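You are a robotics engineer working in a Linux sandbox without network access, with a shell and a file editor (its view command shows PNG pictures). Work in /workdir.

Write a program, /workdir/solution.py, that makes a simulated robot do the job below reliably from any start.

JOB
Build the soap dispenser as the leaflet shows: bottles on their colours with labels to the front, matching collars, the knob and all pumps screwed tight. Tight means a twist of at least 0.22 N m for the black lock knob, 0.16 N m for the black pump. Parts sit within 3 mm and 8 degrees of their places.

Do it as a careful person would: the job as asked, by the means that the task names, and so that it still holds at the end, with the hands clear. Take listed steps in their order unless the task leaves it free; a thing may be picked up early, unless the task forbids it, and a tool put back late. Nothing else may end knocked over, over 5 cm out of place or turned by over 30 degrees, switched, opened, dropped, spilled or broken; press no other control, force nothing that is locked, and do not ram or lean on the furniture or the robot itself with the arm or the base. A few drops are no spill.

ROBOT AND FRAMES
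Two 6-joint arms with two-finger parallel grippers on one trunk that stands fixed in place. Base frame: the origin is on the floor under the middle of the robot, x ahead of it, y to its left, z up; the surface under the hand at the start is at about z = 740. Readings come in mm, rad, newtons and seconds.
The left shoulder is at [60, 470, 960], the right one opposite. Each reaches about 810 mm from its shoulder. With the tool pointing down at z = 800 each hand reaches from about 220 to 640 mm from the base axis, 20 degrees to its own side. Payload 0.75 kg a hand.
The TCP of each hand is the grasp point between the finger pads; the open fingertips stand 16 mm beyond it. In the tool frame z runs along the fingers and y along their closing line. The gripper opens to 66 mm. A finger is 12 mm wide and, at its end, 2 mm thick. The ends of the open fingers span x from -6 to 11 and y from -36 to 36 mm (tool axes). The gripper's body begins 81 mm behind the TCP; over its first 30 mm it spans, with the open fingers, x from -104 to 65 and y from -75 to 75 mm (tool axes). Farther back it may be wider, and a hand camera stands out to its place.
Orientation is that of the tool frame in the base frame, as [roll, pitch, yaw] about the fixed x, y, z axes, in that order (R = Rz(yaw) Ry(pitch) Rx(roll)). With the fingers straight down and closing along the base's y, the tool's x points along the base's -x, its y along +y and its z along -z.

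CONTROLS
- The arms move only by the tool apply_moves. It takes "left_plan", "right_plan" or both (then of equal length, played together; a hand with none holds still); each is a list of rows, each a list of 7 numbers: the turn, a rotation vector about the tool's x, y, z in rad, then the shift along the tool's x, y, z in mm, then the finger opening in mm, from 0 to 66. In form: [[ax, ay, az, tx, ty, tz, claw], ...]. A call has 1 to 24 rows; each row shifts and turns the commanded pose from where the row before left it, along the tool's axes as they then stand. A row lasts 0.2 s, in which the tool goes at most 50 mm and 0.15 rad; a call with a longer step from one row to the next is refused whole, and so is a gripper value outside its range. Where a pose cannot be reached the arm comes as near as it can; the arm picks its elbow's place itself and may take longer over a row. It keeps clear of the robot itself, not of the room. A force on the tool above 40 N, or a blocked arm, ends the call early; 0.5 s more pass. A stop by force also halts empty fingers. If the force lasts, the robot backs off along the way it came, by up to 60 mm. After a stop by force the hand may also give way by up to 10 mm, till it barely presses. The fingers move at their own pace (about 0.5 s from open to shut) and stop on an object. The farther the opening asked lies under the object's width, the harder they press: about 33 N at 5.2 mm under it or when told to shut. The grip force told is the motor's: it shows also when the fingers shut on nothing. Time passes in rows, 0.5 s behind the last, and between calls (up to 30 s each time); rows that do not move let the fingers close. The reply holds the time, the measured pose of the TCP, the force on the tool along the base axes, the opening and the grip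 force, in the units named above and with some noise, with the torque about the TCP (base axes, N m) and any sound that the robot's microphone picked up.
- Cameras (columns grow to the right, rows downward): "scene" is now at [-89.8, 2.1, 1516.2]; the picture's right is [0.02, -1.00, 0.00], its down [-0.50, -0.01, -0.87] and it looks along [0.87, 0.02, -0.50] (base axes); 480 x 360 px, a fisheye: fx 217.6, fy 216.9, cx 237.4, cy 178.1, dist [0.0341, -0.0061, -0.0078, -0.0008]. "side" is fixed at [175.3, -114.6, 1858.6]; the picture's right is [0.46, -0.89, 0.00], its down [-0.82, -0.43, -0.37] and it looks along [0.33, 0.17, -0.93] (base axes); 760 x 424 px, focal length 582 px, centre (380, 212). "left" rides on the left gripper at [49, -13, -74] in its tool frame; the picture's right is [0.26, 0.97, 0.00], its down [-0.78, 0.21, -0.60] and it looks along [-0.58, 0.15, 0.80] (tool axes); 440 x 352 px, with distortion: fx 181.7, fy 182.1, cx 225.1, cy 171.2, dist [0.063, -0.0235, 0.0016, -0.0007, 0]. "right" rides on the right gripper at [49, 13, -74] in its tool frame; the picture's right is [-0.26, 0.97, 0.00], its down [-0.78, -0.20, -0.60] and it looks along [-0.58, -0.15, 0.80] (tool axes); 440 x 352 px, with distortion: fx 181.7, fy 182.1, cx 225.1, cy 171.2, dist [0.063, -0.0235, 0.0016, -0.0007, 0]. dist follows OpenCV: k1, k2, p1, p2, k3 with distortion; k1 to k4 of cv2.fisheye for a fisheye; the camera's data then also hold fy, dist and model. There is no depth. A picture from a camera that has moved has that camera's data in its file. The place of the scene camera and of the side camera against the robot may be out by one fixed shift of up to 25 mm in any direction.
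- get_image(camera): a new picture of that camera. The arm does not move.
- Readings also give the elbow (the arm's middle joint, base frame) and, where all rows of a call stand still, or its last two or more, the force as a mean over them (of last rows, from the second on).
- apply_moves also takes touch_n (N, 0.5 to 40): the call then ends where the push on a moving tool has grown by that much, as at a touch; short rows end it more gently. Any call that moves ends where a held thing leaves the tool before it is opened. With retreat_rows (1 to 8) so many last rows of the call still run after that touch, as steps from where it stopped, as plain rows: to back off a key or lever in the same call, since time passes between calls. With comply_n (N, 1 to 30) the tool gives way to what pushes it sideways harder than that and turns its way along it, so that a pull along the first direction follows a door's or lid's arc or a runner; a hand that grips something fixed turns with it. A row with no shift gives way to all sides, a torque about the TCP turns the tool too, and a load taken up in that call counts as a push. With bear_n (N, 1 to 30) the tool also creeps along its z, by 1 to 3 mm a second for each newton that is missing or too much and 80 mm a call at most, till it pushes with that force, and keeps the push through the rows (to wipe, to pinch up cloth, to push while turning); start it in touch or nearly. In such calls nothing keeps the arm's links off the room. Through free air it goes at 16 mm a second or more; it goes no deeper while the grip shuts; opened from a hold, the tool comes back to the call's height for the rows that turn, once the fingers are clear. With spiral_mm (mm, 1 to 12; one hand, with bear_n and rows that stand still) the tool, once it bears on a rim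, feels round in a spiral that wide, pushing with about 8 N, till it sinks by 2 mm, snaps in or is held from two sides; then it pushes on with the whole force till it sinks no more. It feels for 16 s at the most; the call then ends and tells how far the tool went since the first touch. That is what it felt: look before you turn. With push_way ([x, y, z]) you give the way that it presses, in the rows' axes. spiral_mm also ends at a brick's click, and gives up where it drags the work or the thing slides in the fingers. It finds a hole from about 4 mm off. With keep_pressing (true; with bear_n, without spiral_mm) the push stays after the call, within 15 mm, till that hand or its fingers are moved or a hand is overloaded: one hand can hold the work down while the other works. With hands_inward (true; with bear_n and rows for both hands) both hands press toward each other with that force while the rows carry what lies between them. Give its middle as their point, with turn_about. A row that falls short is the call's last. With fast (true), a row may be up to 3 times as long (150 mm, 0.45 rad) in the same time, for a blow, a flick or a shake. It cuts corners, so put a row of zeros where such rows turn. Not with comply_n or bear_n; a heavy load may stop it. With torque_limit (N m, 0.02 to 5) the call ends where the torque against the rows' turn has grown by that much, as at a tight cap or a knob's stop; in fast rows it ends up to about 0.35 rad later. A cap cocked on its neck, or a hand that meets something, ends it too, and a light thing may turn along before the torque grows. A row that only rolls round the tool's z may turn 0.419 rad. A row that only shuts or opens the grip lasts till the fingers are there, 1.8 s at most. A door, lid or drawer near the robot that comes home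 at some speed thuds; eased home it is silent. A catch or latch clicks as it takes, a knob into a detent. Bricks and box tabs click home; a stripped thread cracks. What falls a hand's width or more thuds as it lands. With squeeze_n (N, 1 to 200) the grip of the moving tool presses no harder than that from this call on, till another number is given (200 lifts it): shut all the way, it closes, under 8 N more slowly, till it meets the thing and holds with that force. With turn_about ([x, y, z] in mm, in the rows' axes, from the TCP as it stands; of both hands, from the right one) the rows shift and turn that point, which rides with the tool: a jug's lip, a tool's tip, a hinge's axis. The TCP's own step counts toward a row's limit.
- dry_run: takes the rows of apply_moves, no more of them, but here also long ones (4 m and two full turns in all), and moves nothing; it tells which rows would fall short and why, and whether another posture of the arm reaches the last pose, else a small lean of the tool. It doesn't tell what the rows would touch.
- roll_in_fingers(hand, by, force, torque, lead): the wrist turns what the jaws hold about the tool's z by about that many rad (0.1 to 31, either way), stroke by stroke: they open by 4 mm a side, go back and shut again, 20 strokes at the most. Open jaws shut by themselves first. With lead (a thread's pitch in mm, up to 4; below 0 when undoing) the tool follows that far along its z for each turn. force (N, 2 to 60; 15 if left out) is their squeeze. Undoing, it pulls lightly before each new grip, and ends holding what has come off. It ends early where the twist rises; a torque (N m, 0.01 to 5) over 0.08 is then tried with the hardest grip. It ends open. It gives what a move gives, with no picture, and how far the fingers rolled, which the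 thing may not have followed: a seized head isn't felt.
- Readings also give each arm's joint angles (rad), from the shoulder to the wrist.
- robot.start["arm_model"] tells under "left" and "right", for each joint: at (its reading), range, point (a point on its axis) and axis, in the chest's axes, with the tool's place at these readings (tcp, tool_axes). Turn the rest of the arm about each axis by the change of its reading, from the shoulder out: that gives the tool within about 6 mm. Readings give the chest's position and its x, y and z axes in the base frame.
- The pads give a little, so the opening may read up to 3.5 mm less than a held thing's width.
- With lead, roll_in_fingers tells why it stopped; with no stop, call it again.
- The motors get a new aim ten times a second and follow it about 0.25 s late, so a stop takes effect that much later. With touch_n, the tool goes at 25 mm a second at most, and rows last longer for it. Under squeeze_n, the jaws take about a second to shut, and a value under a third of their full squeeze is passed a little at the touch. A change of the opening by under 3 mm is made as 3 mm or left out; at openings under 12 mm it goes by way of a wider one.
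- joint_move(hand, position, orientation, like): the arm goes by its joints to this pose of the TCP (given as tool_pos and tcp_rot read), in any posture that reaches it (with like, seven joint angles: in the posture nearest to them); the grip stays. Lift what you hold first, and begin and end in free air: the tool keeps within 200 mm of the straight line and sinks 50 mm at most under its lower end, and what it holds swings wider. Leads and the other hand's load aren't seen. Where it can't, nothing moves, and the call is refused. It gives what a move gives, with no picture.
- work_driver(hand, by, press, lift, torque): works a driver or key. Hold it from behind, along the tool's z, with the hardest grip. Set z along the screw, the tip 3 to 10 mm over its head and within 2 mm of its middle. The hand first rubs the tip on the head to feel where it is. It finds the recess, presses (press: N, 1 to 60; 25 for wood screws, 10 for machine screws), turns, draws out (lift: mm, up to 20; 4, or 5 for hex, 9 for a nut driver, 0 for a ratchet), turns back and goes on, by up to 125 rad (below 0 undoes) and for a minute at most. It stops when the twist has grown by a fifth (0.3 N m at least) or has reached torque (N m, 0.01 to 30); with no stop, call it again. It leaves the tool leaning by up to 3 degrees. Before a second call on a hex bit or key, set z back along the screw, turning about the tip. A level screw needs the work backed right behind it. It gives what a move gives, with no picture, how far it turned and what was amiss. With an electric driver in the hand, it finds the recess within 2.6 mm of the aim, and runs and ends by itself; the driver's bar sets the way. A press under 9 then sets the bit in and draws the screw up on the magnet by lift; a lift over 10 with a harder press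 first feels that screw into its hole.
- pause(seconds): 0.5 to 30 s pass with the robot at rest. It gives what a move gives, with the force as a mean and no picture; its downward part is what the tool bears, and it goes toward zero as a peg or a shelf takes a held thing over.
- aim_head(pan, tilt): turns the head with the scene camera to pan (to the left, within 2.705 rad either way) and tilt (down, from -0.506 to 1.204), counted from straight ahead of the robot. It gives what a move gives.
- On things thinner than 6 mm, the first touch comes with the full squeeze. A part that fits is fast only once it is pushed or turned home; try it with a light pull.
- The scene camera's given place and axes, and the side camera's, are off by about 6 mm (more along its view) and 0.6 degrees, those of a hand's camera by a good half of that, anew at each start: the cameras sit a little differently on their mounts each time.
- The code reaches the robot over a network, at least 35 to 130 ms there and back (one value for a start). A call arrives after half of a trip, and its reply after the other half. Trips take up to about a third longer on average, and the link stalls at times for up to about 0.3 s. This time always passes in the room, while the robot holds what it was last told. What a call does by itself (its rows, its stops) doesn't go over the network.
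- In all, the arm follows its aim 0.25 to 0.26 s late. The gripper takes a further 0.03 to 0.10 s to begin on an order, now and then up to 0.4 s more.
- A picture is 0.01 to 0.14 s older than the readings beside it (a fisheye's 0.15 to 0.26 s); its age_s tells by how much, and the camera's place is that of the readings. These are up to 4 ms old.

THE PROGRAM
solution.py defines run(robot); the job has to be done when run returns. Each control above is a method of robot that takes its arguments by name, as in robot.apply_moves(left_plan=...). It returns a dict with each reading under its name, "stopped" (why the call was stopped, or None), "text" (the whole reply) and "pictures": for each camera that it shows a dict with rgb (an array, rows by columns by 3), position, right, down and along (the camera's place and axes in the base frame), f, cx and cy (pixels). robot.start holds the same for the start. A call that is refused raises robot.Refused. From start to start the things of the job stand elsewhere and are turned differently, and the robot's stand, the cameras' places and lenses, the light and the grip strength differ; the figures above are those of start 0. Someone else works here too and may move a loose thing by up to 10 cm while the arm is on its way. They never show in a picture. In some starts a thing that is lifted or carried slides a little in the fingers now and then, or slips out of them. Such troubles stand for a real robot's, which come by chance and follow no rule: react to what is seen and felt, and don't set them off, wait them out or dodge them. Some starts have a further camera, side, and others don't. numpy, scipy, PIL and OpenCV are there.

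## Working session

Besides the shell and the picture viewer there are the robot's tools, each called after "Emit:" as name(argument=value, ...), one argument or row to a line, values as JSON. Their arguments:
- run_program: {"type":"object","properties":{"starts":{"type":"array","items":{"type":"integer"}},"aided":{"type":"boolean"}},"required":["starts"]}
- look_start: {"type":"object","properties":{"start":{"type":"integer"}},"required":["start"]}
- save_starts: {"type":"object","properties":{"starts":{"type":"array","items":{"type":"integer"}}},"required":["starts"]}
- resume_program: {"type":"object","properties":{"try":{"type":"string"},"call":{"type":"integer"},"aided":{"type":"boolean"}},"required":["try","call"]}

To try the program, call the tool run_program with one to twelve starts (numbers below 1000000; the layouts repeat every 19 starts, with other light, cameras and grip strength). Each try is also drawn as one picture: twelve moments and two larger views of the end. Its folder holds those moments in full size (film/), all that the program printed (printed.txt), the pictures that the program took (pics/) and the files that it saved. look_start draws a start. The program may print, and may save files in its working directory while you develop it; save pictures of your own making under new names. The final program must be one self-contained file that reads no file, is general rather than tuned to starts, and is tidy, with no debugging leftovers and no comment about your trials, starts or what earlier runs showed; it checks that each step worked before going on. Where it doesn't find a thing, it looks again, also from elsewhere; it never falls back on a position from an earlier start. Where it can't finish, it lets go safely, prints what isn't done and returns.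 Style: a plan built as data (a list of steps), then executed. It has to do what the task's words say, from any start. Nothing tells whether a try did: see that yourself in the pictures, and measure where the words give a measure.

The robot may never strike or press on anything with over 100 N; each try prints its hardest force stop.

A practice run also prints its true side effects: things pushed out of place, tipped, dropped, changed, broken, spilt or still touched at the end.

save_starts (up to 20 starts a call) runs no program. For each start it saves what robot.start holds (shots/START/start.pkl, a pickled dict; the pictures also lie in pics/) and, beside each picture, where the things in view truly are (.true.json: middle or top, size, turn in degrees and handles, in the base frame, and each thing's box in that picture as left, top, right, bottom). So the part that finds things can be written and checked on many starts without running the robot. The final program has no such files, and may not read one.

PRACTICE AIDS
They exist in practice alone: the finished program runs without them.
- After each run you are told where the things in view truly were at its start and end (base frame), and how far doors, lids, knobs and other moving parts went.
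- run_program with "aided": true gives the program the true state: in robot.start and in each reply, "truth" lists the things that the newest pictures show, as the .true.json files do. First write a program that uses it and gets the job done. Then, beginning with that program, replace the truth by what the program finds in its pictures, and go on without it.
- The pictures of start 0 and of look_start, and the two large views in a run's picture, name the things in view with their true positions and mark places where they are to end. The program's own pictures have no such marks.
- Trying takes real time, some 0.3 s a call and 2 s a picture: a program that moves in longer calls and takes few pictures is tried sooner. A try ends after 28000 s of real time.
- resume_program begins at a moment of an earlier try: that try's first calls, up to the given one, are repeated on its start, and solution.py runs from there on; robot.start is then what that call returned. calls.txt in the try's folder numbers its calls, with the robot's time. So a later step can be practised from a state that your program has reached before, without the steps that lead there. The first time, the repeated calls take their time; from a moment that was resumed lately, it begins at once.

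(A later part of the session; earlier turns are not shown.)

```bash
cd /workdir; cat src/80_steps.py
```

```text
# ---------------------------------------------------------------- taking and putting

HOVER = 8.0
HEMMED_IN = 8.0  # the cost of a grip from which a part had better lie elsewhere
PECKS = 1.3 * np.array([[0, 0, 0], [0, 0, 0], [1, 0, 0], [-1, 0, 0], [0, 1, 0], [0, -1, 0]])


def survey(cell, step):
    """Finds every thing of the job, and with that the offsets of both arms."""
    cell.link.call("aim_head", pan=0.0, tilt=0.95)
    for arm in cell.arms.values():
        cell.park(arm)
    cell.look_over()
    while cell.unseen:
        side, x, y, yaw = cell.unseen.pop(0)
        cell.look_at(patch(x, y, 130), [side], cell.things, yaw=yaw, distances=(240, 310))
    for thing in cell.things:
        if thing.kind in LOOKOUTS and thing.kind != "leaflet":
            cell.seek(thing)
    feet = np.vstack([apply(thing.pose(), thing.shape.skin) for thing in cell.things if thing.kind in LOOKOUTS and thing.known])
    cell.ground = cv2.convexHull(feet[feet[:, 2] < TABLE + 20, :2].astype(np.float32))
    return True


def aim(cell, arm, goal, point, within):
    """Moves and looks by turns till a point of the tool hovers a short dip above a goal that follows the belief."""
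    for _ in range(3):
        arm.settle(goal(), point, 4.0, HOVER, 4.0)
        cell.look(arm)
        off, turn = arm.miss(goal(), point)
        if off < 5 and turn < 0.03:
            break
    arm.settle(goal(), point, within, HOVER, 4.0)


def holds(arm, thing):
    return abs(arm.width() + 1 - thing.handling.width) < 4.5


def lift(arm, thing, rise):
    """Raises a part that has just been gripped; one that lies under the robot's platform is drawn out first."""
    tool, under = arm.pose(), PLATFORM_EDGE + 12 - apply(thing.pose(), thing.shape.skin)[:, 0].min()
    if under > 0:
        tool = shifted(tool, (under, 0, 7))
        if not arm.follow(arm.line(lifted(arm.pose(), 7), 10.0) + arm.line(tool, 10.0, lifted(arm.pose(), 7)), free=False):
            return False
    return arm.go(within_reach(arm.side, lifted(tool, rise)), 15.0, free=False)


def take(cell, thing, move):
    """Comes at a part from behind the grasp, looking as it goes, grips it and lifts it."""
    if move.cost == np.inf:
        cell.inspect(thing)
        raise Trouble(f"no hand can get at the {thing.kind}")
    arm, handling, grasp, planned = move.arm, move.handling, move.grasp, thing.pose() @ move.grasp

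    def check_place():
        distance, turn = apart(thing.pose() @ grasp, planned)
        if thing.astray or distance > 20 or turn > 0.25 or thing.shape is SHAPES[thing.kind] and thing.kind in LABELLED:
            raise Trouble(f"the {thing.kind} is not as it was seen")

    arm.claw, thing.handling, cell.tried = handling.opening, handling, (arm, planned)
    cell.travel(arm, within_reach(arm.side, backed(planned, STANDOFF)))
    if thing not in cell.look(arm):
        thing.astray = True
    check_place()
    arm.go(backed(thing.pose() @ grasp, 8), 20.0)
    cell.look(arm)
    check_place()
    arm.settle(thing.pose() @ grasp, (0, 0, handling.depth), slack=1.5)
    arm.grip(0)
    if not holds(arm, thing):
        thing.doubt(thing.slack)
        raise Trouble(f"the fingers missed the {thing.kind}")
    for other in cell.things:
        if other.carrier is thing:
            other.put(other.pose(), SURE)
    rise = 110 if thing.carrier or thing.kind == "pump" else 45
    aside = apply(inverse(arm.pose()) @ thing.pose(), handling.pinch)[1] * arm.pose()[:3, 1]
    thing.put(shifted(thing.pose(), -aside), GRIPPED, arm.hand)
    if not lift(arm, thing, rise):
        raise Trouble(f"the {thing.kind} did not come up")
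    cell.look(arm)


def lower(arm, point, rim):
    """Dips a point of the tool past the level of a rim, wiggling where the part catches; tells whether it got past."""
    if arm.level(point) > rim - 2.5 and arm.dip(point, rim - 12) and arm.level(point) > rim - 2.5:
        q = arm.dipped(arm.joints(), point, rim - 10)
        goal, angles, radii = forward(arm.side, q), np.arange(24) * np.pi / 4, np.r_[np.linspace(1.5, 5, 22), 2.5, 0]
        circling = [spun(shifted(goal, radius * rz(angle)[:, 0]), apply(goal, point), 0.005 * radius * np.sin(0.6 * angle))
                    for angle, radius in zip(angles, radii)]
        arm.follow([arm.trimmed(q, pose, point) for pose in circling], free=False)
    return arm.level(point) < rim - 2.5


def put(cell, thing, move):
    """Lowers a held part past each rim onto its seat, and lets go of it."""
    arm, carrier, rims = move.arm, move.seats.carrier, move.seats.rims

    def seat():
        return carrier.pose() @ move.seat if carrier else move.seat

    def goal(height):
        return lifted(seat(), height) @ inverse(thing.pose()) @ arm.pose()

    def height():
        return thing.pose()[2, 3] - seat()[2, 3]

    def check_grip():
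        if not holds(arm, thing):
            raise Trouble(f"the {thing.kind} slipped out of the fingers")

    cell.tried = arm, goal(0)
    cell.travel(arm, goal(max(rims, default=0) + 18))
    thing.doubt(0.5 * GRIPPED)
    cell.look(arm)
    for rim in rims:
        for attempt, peck in enumerate(PECKS):
            check_grip()
            depth = (rims[-1] - rim) * (thing.kind == "pump")
            point = apply(inverse(arm.pose()) @ thing.pose(), (0, 0, depth))
            if attempt or height() > rim + 5:
                aim(cell, arm, lambda: shifted(goal(rim), peck), point, 1.5 if depth else 0.5)
            if lower(arm, point, seat()[2, 3] + rim + depth):
                break
            arm.dip(point, arm.level(point) + HOVER)
            thing.doubt(0.5 * GRIPPED)
        else:
            raise Trouble(f"the {thing.kind} catches on its way down")
    point = apply(inverse(arm.pose()), thing.pose()[:3, 3])
    if height() > 8:
        arm.go(goal(2), 5.0, free=False)
    if height() > 1:
        arm.dip(point, seat()[2, 3] - 7)
    check_grip()
    thing.doubt(0.5 * GRIPPED)
    cell.look(arm)
    if height() > 4.5 or thing.pose()[:3, 2] @ seat()[:3, 2] < np.cos(0.2):
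        raise Trouble(f"the {thing.kind} does not go all the way down")
    slack = PERCHED if carrier else STANDING if upright(seat()) else LYING
    if carrier:
        thing.put(seat(), SET_DOWN, carrier)
        carrier.doubt(JOSTLED)
    else:
        thing.put(shifted(seat(), (thing.pose() - seat())[:3, 3] * [1, 1, 0]), 0.4 * slack)
    thing.slack = slack
    arm.let_go(thing.handling.opening, 50)
    cell.confirm(thing, arm)


def note_fall(thing):
    thing.put(frame(rz(heading(thing.pose())), np.r_[thing.pose()[:2, 3], TABLE]), STANDING)
    thing.astray = thing.fallen = True


def set_aside(cell, thing):
    """Sets a held part down on a spare seat; where it hangs too askew for that, it is lowered there as it is."""
    arm, spares = cell.arms[thing.carrier.side], spare_seats(cell, thing)
    for move in (plan_move(cell, thing, spare, False) for spare in spares):
        if move.cost < np.inf:
            return put(cell, thing, move)
    spots = np.vstack([spare.poses[:, :3, 3] for spare in spares if not spare.carrier] or [[*thing.pose()[:2, 3], TABLE]])
    spot, skin = spots[np.argmin(norm(spots - thing.pose()[:3, 3]))], apply(thing.pose(), thing.shape.skin)
    goal = shifted(arm.pose(), spot - [*skin.mean(0)[:2], skin[:, 2].min()])
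    cell.travel(arm, lifted(goal, 40))
    arm.go(within_reach(arm.side, goal), 10.0, free=False)
    note_fall(thing)
    arm.let_go(thing.handling.opening, 50)


def seated(thing, seats):
    """Where a part lies on one of the seats, that seat turned as the part is; else None."""
    error = inverse(seats.carrier.pose() @ seats.poses[0]) @ thing.pose()
    turn = norm(turn_of(error[:3, :3])) if len(seats.poses) == 1 else np.arccos(min(error[2, 2], 1))
    if norm(error[:2, 3]) < 4.5 and abs(error[2, 3]) < 3.5 and turn < np.radians(6):
        return thing.pose() @ inverse(error) @ frame(rz(heading(error) * (len(seats.poses) > 1)))
    return None


def fit_part(cell, step):
    """Tells whether a part is in its place on the stand; if not, brings it there, or to a spare seat on its way."""
    stand = cell.thing("stand")
    yaws = [0.0] if step.kind in (*LABELLED, "plate") else np.arange(12) * np.pi / 6
    seats = Seats(stand, np.array([frame(rz(yaw), step.place) for yaw in yaws]), step.rims)
    loose = [thing for thing in cell.things if thing.kind == step.kind and not thing.fixed]
    thing = min(loose, key=lambda thing: (not thing.held, thing.carrier is not stand, thing.astray, thing.carrier is None))
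    if not thing.held:
        cell.seek(thing)
        if thing.kind in LABELLED:
            cell.seek_label(thing)
        if seated(thing, seats) is not None:
            thing.put(seated(thing, seats), SEATED + TURNED * [0, 0, thing.kind == "pump", 0, 0, 0], stand)
            thing.fixed = stand.fixed = True
            return True
        take(cell, thing, plan_move(cell, thing, seats))
    move = plan_move(cell, thing, seats)
    put(cell, thing, move) if move.cost < np.inf else set_aside(cell, thing)
    return False


def make_room(cell, step):
    """Tells whether the finished dispenser would leave each lying pump within reach; if not, moves one of them aside."""
    def grip(thing, *obstacles):
        return plan_move(cell, thing, Seats(None, thing.pose()[None], ()), False, obstacles)

    dispenser = fixture("dispenser", cell.thing("stand").pose())
    for thing in cell.things:
        if thing.kind == step.kind and not thing.carrier and grip(thing, dispenser).cost > HEMMED_IN:
            cell.inspect(thing)
            cell.seek(thing)
            if grip(thing, dispenser).cost > grip(thing).cost + HEMMED_IN:
                take(cell, thing, grip(thing))
        if thing.held:
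            set_aside(cell, thing)
            return False
    return True


# ---------------------------------------------------------------- screwing

Thread = namedtuple("Thread", "pinch width pitch turn twist")  # height and width of the grip; mm a turn; rad and N m till tight
THREADS = {"knob": Thread(10.5, 28.0, 1.25, 39.0, 0.22), "pump": Thread(38.0, 23.0, 3.0, 12.7, 0.16)}
STROKE_LEANS = (0.0, 0.15, 0.3, 0.45, 0.6, 0.75, 0.9)


def screwing_pose(thing, yaw, lean):
    R = pointing(yaw, lean)
    return frame(R, thing.pose()[:3, 3] + (THREADS[thing.kind].pinch + 4 * lean) * UP - 11 * R[:, 2])


def plan_strokes(cell, thing, opening):
    """The arm and the lean that allow the longest strokes, and the yaws at which these end and begin."""
    scenery, options = cell.scenery(thing), []
    for arm in cell.arms.values():
        yaws = np.arctan2(*(thing.pose()[:3, 3] - shoulder(arm.side))[[1, 0]]) + np.arange(-60, 61) * 0.05
        for lean in STROKE_LEANS:
            tools = np.array([screwing_pose(thing, yaw, lean) for yaw in yaws])
            costs = np.maximum(strain(arm, tools), crowding(scenery, tools, opening))
            bounds = np.flatnonzero(np.diff(np.r_[0, costs < 1.9, 0])).reshape(-1, 2)
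            options += [((yaws[b - 1] - yaws[a]) * (1 - 0.3 * lean - 0.1 * arm.parked), arm, lean, yaws[a], yaws[b - 1]) for a, b in bounds]
    if not options or max(option[0] for option in options) < 0.2:
        raise Trouble(f"no hand can turn the {thing.kind}")
    return max(options, key=lambda option: option[0])[1:]


class Stroke:
    """A clockwise turn of a hand that grips a screwed part; an upright hand turns by its last joint alone."""

    def __init__(self, arm, centre, lean):
        self.arm, self.centre, self.lean = arm, centre, lean
        self.joints, self.start, self.asked = arm.joints(), arm.pose(), 0.0

    def on(self, angle, pace, **options):
        count = int(abs(angle) / pace - 1e-6) + 1
        angles = self.asked + angle * np.arange(1, count + 1) / count
        self.asked += angle
        if self.lean:
            path = [joints_for(self.arm.side, within_reach(self.arm.side, spun(self.start, self.centre, -a))) for a in angles]
        else:
            path = [self.joints + np.r_[np.zeros(5), SIDE[self.arm.side] * a] for a in angles]
        free = self.arm.follow(path, free=False, **options)
        if not free:
            self.asked = self.made()
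        return free

    def made(self):
        if self.lean:
            return self.asked + wrap(heading(self.start) - heading(self.arm.pose()) - self.asked)
        return SIDE[self.arm.side] * (self.arm.joints() - self.joints)[5]

    def twist(self):
        return self.arm.twist_about(self.centre)

    def wring(self, span, idle, needed):
        """Adds twist in small steps; tells whether it has come to more than is needed."""
        twists = []
        while self.asked < span and len(twists) < 12:
            self.on(0.03, 0.03)
            twists.append(self.twist() - idle)
            if twists[-1] > needed + 0.11 or len(twists) > 5 and min(twists[-4:]) > 1.05 * needed:
                return True
        return False


def tighten(cell, step):
    """Screws the part at a place down, stroke by stroke, till it takes the twist."""
    stand, thread, spout = cell.thing("stand"), THREADS[step.kind], step.kind == "pump"
    place = apply(stand.pose(), step.place)
    thing = min((thing for thing in cell.things if thing.kind == step.kind and thing.fixed), key=lambda thing: norm(thing.pose()[:3, 3] - place))
    opening, idle = OPEN if spout else 50.0, []
    arm, lean, last, first = plan_strokes(cell, thing, opening)
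    askew = np.clip((np.pi - first + last) / 2 + 0.2, 0.45, 1.1)
    pace, stopped_at = 0.12 if lean else 0.4, None
    for _ in range(int(3 * thread.turn / (first - last)) + 6):
        yaw = first - spout * max(0.0, (first - heading(thing.pose()) + np.pi / 2 + askew) % np.pi - 2 * askew)
        arm.claw = opening
        if stopped_at is None:
            cell.travel(arm, backed(screwing_pose(thing, yaw, lean), 45))
        else:
            Stroke(arm, thing.pose()[:3, 3], lean).on(stopped_at - yaw, pace)
        cell.look(arm)
        arm.settle(screwing_pose(thing, yaw, lean), (0, 0, 11))
        if abs(arm.grip(0) + 1 - thread.width) > 4.5:
            raise Trouble(f"the fingers missed the {thing.kind}")
        stroke, span = Stroke(arm, thing.pose()[:3, 3], lean), yaw - last
        brisk = np.clip(thread.turn - 0.7 - thing.turned, 0, span)
        free = brisk < 0.05 or stroke.on(brisk, pace, torque_limit=1.3 * thread.twist)
        if free and brisk > 0.3:
            idle.append(stroke.twist())
        rest = max(np.median(idle), 0.0) if idle else 0.08
        while free and stroke.asked < span - 0.05 and stroke.twist() - rest < 0.7 * thread.twist:
            free = stroke.on(min(span - stroke.asked, 0.7), 0.06, torque_limit=thread.twist)
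        tight = (not free or stroke.twist() - rest >= 0.7 * thread.twist) and stroke.wring(span + 0.1, rest, thread.twist)
        made = stroke.made()
        thing.turned, stopped_at = thing.turned + made, yaw - made
        turned_pose = spun(lifted(thing.pose(), -made * thread.pitch / (2 * np.pi)), thing.pose()[:3, 3], -made)
        thing.put(turned_pose, TURNED, stand)
        stand.doubt(JOSTLED)
        arm.let_go(opening, 50 if tight else 35 * spout)
        if tight:
            cell.look(arm)
            if thing.turned < 0.8 * thread.turn:
                raise Trouble(f"the {thing.kind} jams before it is down")
            return True
        if thing.turned > 1.15 * thread.turn + 3:
            break
    raise Trouble(f"the {thing.kind} does not get tight")
```

```bash
cd /workdir; cat src/40_belief.py src/70_cell.py src/90_run.py
```

```text
# ---------------------------------------------------------------- what is known, and how well

# Doubts about a pose: turns about, then shifts along, the axes of what carries it.
SURE = np.zeros(6)
STANDING = np.array([0.001, 0.001, 0.15, 8.0, 8.0, 0.2])
LYING = np.array([0.15, 0.15, 0.15, 8.0, 8.0, 3.0])
SEATED = np.array([0.006, 0.006, 0.012, 0.4, 0.4, 0.2])
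SET_DOWN = np.array([0.012, 0.012, 0.03, 0.8, 0.8, 1.0])
PERCHED = np.array([0.03, 0.03, 0.2, 1.5, 1.5, 2.0])
GRIPPED = np.array([0.03, 0.08, 0.04, 2.0, 0.7, 2.0])
TURNED = np.array([0.008, 0.008, 0.2, 0.5, 0.5, 0.6])
JOSTLED = np.array([0.0, 0.0, 0.005, 0.7, 0.7, 0.0])
JOINT_DOUBT = np.radians([1.5, 1.0, 1.0, 2.5, 2.0, 2.5])
POSTURE_DOUBT = np.radians([0.07, 0.07, 0.07, 0.12, 0.12, 0.12])
HAND_CAMERA_DOUBT = np.array([0.006, 0.006, 0.006, 6.0, 4.0, 7.0])
SCENE_CAMERA_DOUBT = np.array([0.011, 0.011, 0.011, 15.0, 15.0, 17.0])


class Belief:
    """Corrections to the joints, the cameras and the things' poses, with their joint covariance."""

    def __init__(self):
        self.state, self.spread = np.zeros(0), np.zeros((0, 0))

    def add(self, doubt):
        part = slice(len(self.state), len(self.state) + len(doubt))
        self.state, self.spread = np.pad(self.state, (0, len(doubt))), np.pad(self.spread, (0, len(doubt)))
        self.fade(part, 0.0, doubt)
        return part

    def saved(self):
        return self.state.copy(), self.spread.copy()

    def restore(self, saved):
        self.state, self.spread = saved[0].copy(), saved[1].copy()

    def fade(self, part, keep, doubt):
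        """Keeps a share of a part's corrections and adds fresh doubt."""
        self.state[part] *= keep
        self.spread[part, :] *= keep
        self.spread[:, part] *= keep
        self.spread[part, part] += np.diag(np.square(doubt))


class Calibration:
    """An arm's true frame: the read joints with a lasting offset and one that changes with the posture."""

    def __init__(self, belief, side, read_joints):
        self.belief, self.side, self.read_joints = belief, side, read_joints
        self.lasting, self.passing = belief.add(JOINT_DOUBT), belief.add(POSTURE_DOUBT)
        self.posture = np.zeros(6)

    def offsets(self):
        return self.belief.state[self.lasting] + self.belief.state[self.passing]

    def note_posture(self):
        keep = np.exp(-norm(self.read_joints() - self.posture) / 1.2)
        self.belief.fade(self.passing, keep, POSTURE_DOUBT * np.sqrt(1 - keep ** 2))
        self.posture = self.read_joints()

    def place(self):
        """The pose, and its twist for each correction."""
        pose, axes, points = arm_frames(self.side, self.read_joints() + self.offsets())
        twists = np.zeros((6, len(self.belief.state)))
        twists[:, self.lasting] = twists[:, self.passing] = np.c_[axes, np.cross(points, axes)].T
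        return pose, twists


class Thing:
    """Something with a pose, carried by the table (None), another thing or an arm's calibration."""

    def __init__(self, belief, kind):
        self.belief, self.kind, self.shape, self.part = belief, kind, SHAPES.get(kind), belief.add(SURE)
        self.carrier, self.pivot, self.rest, self.known = None, np.eye(4), np.eye(4), False
        self.slack, self.fixed, self.astray, self.fallen = SURE, False, False, False
        self.votes, self.turned, self.handling = np.zeros(4), 0.0, None

    @property
    def held(self):
        return isinstance(self.carrier, Calibration)

    def put(self, pose, doubt, carrier=None):
        local = inverse(carrier.place()[0]) @ pose if carrier else pose
        self.pivot = frame(p=(0, 0, 0) if isinstance(carrier, Calibration) and self.shape else local[:3, 3])
        self.carrier, self.rest, self.known = carrier, inverse(self.pivot) @ local, True
        self.slack, self.astray = doubt, False
        self.belief.fade(self.part, 0.0, doubt)

    def doubt(self, more):
        self.belief.fade(self.part, 1.0, more)

    def place(self):
        base, twists = self.carrier.place() if self.carrier else (np.eye(4), np.zeros((6, len(self.belief.state))))
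        moved = base @ self.pivot @ nudge(self.belief.state[self.part])
        axes = base[:3, :3].T
        twists[:, self.part] = np.r_[np.c_[axes, np.cross(moved[:3, 3], axes)], np.c_[0 * axes, axes]].T
        return moved @ self.rest, twists

    def pose(self):
        return self.place()[0]


def fixture(kind, pose):
    """A thing at a pose that is beyond doubt."""
    thing = Thing(Belief(), kind)
    thing.put(pose, SURE)
    return thing


class Camera(Thing):
    def __init__(self, belief):
        super().__init__(belief, "camera")
        self.greys, self.mounted, self.last_open_view = [], False, None

    def mount(self, picture, doubt, hand=None):
        axes = Rotation.from_matrix(np.transpose([picture[name] for name in ("right", "down", "along")])).as_matrix()
        self.put(frame(axes, picture["position"]), doubt, hand)



# ---------------------------------------------------------------- looking and moving

LARGE = ("leaflet", "rack", *BOTTLES, "stand")
SMALL = ("plate", *COLLARS, "pump", "pump", "pump", "knob")
SURVEY_VIEWS = [("right", 470, -540, 0.0), ("right", 330, -300, 1.2), ("right", 500, -280, -0.6), ("right", 380, -70, 0.3),
                ("left", 300, 330, 0.6), ("left", 500, 300, -0.9), ("left", 340, 60, 1.2), ("left", 480, 60, 0.0)]


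def patch(x, y, reach):
    """Points on a square of the table."""
    return np.mgrid[-1:1:5j, -1:1:5j, 0:1].reshape(3, -1).T * reach + [x, y, TABLE + 15]


class Cell:
    """The robot, and what it knows of the things on the table."""

    def __init__(self, robot):
        self.link, self.belief = Link(robot), Belief()
        self.arms = {side: Arm(self.link, side, self.belief) for side in SIDE}
        self.head, self.tried, self.ground, self.unseen = Camera(self.belief), None, None, list(SURVEY_VIEWS)
        self.things = [Thing(self.belief, kind) for kind in ("room", "rest", *LARGE, *SMALL)]
        self.thing("room").put(np.eye(4), SURE)
        for arm in self.arms.values():
            self.view_from(arm, robot.start["pictures"][arm.side])

    def thing(self, kind):
        return next(thing for thing in self.things if thing.kind == kind)

    def held_by(self, arm):
        return next((thing for thing in self.things if thing.known and thing.carrier is arm.hand), None)

    def scenery(self, *without, more=()):
        """What a hand has to keep clear of; a wall may stand close beyond the outermost things."""
        things = [thing for thing in self.things if thing.known and not thing.held]
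        ys = [thing.pose()[1, 3] for thing in things]
        walls = [fixture("wall", frame(p=(0, y, 0))) for y in (min(-725, min(ys) - 150), max(725, max(ys) + 150))]
        return Scenery([thing for thing in (*things, *walls, *more) if thing not in without])

    def view_from(self, arm, picture):
        arm.hand.note_posture()
        view = View(picture, arm.camera, arm.hand, arm.width())
        if arm.width() > OPEN - 1:
            arm.camera.mounted = arm.camera.mounted or fit_mount(view, self.belief)
            arm.camera.last_open_view = view
        return view

    def look_over(self):
        """Seeks the large things with the head's camera."""
        picture = self.link.call("get_image", camera="scene")["pictures"]["scene"]
        self.head.mount(picture, SCENE_CAMERA_DOUBT)
        view = View(picture, self.head)
        found = [thing for thing in map(self.thing, LARGE) if not thing.known and search(view, thing, self.things, self.belief)]
        fit(view, found, self.things, self.belief)
        for thing in found:
            thing.doubt(0.4 * STANDING)

    def look(self, arm, seeking=()):
        """Brings the belief up to date from a picture of the hand's camera; gives the things that it confirms."""
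        view = self.view_from(arm, self.link.call("get_image", camera=arm.side)["pictures"][arm.side])
        seen = observe(view, self.things, self.belief)
        for thing, (match, size) in seen.items():
            if match > 0.5 or size > 30 and view.is_near(thing):
                asked = 0.65 if thing in seeking and thing.kind == "pump" else 0.5 if thing.held else 0.35
                thing.astray = match < asked and not thing.fixed
        missing = [thing for thing in self.things if thing.kind in LOOKOUTS and (thing.astray and thing in seen or thing in seeking)]
        failed, found = set(), []
        for thing in missing:
            if thing.kind not in failed and (thing.astray or not thing.known):
                near = None if thing in seeking else thing.pose()[:3, 3]
                found.append(thing) if search(view, thing, self.things, self.belief, near) else failed.add(thing.kind)
        if found:
            seen.update(fit(view, found, self.things, self.belief))
        if self.thing("plate") in found and not self.thing("rest").known:
            self.thing("rest").put(lifted(self.thing("plate").pose(), -REST_TOP), SURE, self.thing("plate"))
        confirmed = [thing for thing, (match, size) in seen.items() if match > 0.5 and size >= 12]
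        for thing in confirmed:
            if thing.kind in LABELLED:
                note_label(view, thing, Scenery(self.things))
            if thing.kind == "pump":
                note_spout(view, thing, Scenery(self.things))
        return confirmed

    def park(self, arm):
        if not arm.parked:
            self.move(arm, frame(pointing(0.6 * SIDE[arm.side]), (250, -580 * SIDE[arm.side], 1060)))
            arm.parked = True

    def travel(self, arm, goal):
        """Takes a hand to a goal through free air, with the other arm out of the way."""
        for other in self.arms.values():
            if other is not arm:
                self.park(other)
        arm.parked = False
        self.move(arm, goal)

    def move(self, arm, goal):
        held = self.held_by(arm)
        load = apply(inverse(arm.pose()) @ held.pose(), held.shape.skin) if held else np.zeros((0, 3))
        if not arm.follow(timed(arm.side, route(arm, self.scenery(), goal, load))):
            raise Trouble(f"the {arm.side} arm was stopped on its way")

    def look_at(self, points, sides=tuple(SIDE), seeking=(), **wishes):
        """Looks at points from the best viewpoint of the given arms."""
        options = [(cost + 0.7 * arm.parked, arm, tool) for side in sides if not self.held_by(self.arms[side])
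                   for cost, arm, tool in viewpoints(self.arms[side], self.scenery(), points, **wishes)[:3]]
        for _, arm, tool in sorted(options, key=lambda option: option[0]):
            arm.claw = OPEN
            with contextlib.suppress(NoWay):
                self.travel(arm, tool)
                return self.look(arm, seeking)
        return []

    def confirm(self, thing, arm):
        """Makes sure that a thing is where it is believed to be, from the hand's place or else from others."""
        if thing in self.look(arm):
            return
        for yaw in (None, 1.0, -1.0):
            if thing in self.look_at(apply(thing.pose(), thing.shape.skin[::7]), [arm.side], yaw=yaw):
                return
        thing.astray = True
        raise Trouble(f"the {thing.kind} is not where it should be")

    def inspect(self, thing):
        """Looks at a thing closely, from three sides."""
        for yaw in (0.0, 1.0, -1.0):
            self.look_at(apply(thing.pose(), thing.shape.skin[::7]), seeking=[thing], yaw=yaw, distances=(130, 170))

    def seek(self, thing):
        """Looks over the table, spot by spot and from several sides, till a thing is found."""
        rack = self.thing("rack")
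        hints = [thing.pose()[:3, 3]] if thing.known else []
        if thing.kind == "pump" and rack.known:
            hints += [apply(rack.pose(), (x, 0, 0)) for x in (-150, 150, 0)]
        spots = [np.array([x, y, TABLE]) for x in (270, 430, 590) for y in range(-600, 601, 200)]
        spots = hints + sorted(spots, key=lambda spot: min(norm(spot - hint) for hint in hints or [spots[3]]))
        views = [(spot, yaw) for spot in hints for yaw in (0.0, 1.2, -1.2)] + [(spot, yaw) for yaw in (0.0, 1.2) for spot in spots]
        for spot, yaw in views:
            if thing.known and not thing.astray:
                return
            self.look_at(patch(*spot[:2], 90), seeking=[thing], yaw=yaw)
        if thing.astray or not thing.known:
            raise Trouble(f"the {thing.kind} was not found")

    def seek_label(self, bottle):
        """Looks at a bottle's unseen faces till the label's face is known."""
        for attempt in range(5):
            if bottle.shape is LABELLED[bottle.kind]:
                return
            faces = [bottle.pose() @ frame(rz(k * np.pi / 2)) for k in range(4) if bottle.votes[k] > -0.6]
            faces = sorted(faces or [bottle.pose()], key=lambda face: -face[0, 1])
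            face = faces[attempt // 2 % len(faces)]
            self.look_at(apply(face, LABEL_POINTS), facing=-face[:3, 1] @ rz(0.5 * (attempt % 2)))
        if bottle.shape is not LABELLED[bottle.kind]:
            raise Trouble(f"the label of the {bottle.kind} was not found")


# ---------------------------------------------------------------- the job

Step = namedtuple("Step", "action kind place rims words")
ATTEMPTS = 10


def build_plan(stand):
    """The leaflet's steps in its order; each arm starts with the pocket that is farthest from it."""
    rightward = sorted(COLOURS, key=lambda colour: -apply(stand.pose(), (POCKET_X[colour], 0, 0))[1])
    plan = [Step(make_room, "pump", None, (), "move the pumps clear of the stand")]
    plan += [Step(fit_part, f"{colour} bottle", (POCKET_X[colour], POCKET_Y, FLOOR), (15,), f"stand the {colour} bottle on its colour")
             for colour in reversed(rightward)]
    plan += [Step(fit_part, "plate", (0, POCKET_Y, SHOULDERS), (27, 18), "lay the lock plate over the necks"),
             Step(fit_part, "knob", (0, POST_Y, STUD_TOP - 6), (6,), "set the lock knob on the post"),
             Step(tighten, "knob", (0, POST_Y, PLATE_TOP), (), "screw the lock knob tight")]
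    plan += [Step(fit_part, f"{colour} collar", (POCKET_X[colour], POCKET_Y, PLATE_TOP), (23,), f"put the {colour} collar on its bottle")
             for colour in reversed(rightward)]
    for colour in rightward:
        neck = (POCKET_X[colour], POCKET_Y, NECK_TOP - 8)
        plan += [Step(fit_part, "pump", neck, (102, 31, 8), f"set a pump into the {colour} bottle"),
                 Step(tighten, "pump", neck, (), f"screw the pump of the {colour} bottle tight")]
    return plan


def recover(cell):
    """After trouble: notes what has left the fingers, and takes the hand out of its tight spot."""
    if cell.tried:
        cell.tried[0].shunned.append(cell.tried[1])
    for arm in cell.arms.values():
        held = cell.held_by(arm)
        if held and holds(arm, held):
            for _ in range(2):
                bottom = apply(held.pose(), held.shape.skin)[:, 2].min()
                arm.go(within_reach(arm.side, lifted(arm.pose(), np.clip(TABLE + 155 - bottom, 5, 120))), 12.0, free=False)
                held.doubt(2 * GRIPPED)
                cell.look(arm)
            continue
        if held:
            note_fall(held)
        if not arm.parked:
            arm.let_go(arm.claw or min(arm.width() + 24, OPEN), 50 if arm.pose()[2, 3] < CRUISE + 30 else 0)


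def perform(cell, step):
    for _ in range(ATTEMPTS):
        cell.tried = None
        try:
            if step.action(cell, step):
                return
        except Trouble as trouble:
            print(f"While trying to {step.words}: {trouble}.")
            recover(cell)
    raise Trouble(f"it was not possible to {step.words}")


def finish(cell):
    """Sets down what a hand still holds, and takes both hands away."""
    for arm in cell.arms.values():
        held = cell.held_by(arm)
        if held:
            set_aside(cell, held)
        cell.park(arm)


def run(robot):
    cell, plan = Cell(robot), None
    try:
        perform(cell, Step(survey, None, None, (), "find the things"))
        plan = build_plan(cell.thing("stand"))
        while plan:
            perform(cell, plan[0])
            plan.pop(0)
        print("The dispenser is built.")
    except (Trouble, robot.Refused) as trouble:
        print(f"Giving up: {trouble}. Not done:", "; ".join(step.words for step in plan) if plan else "the whole job")
    try:
        finish(cell)
    except (Trouble, robot.Refused) as trouble:
        print(f"The hands could not be cleared: {trouble}.")
```

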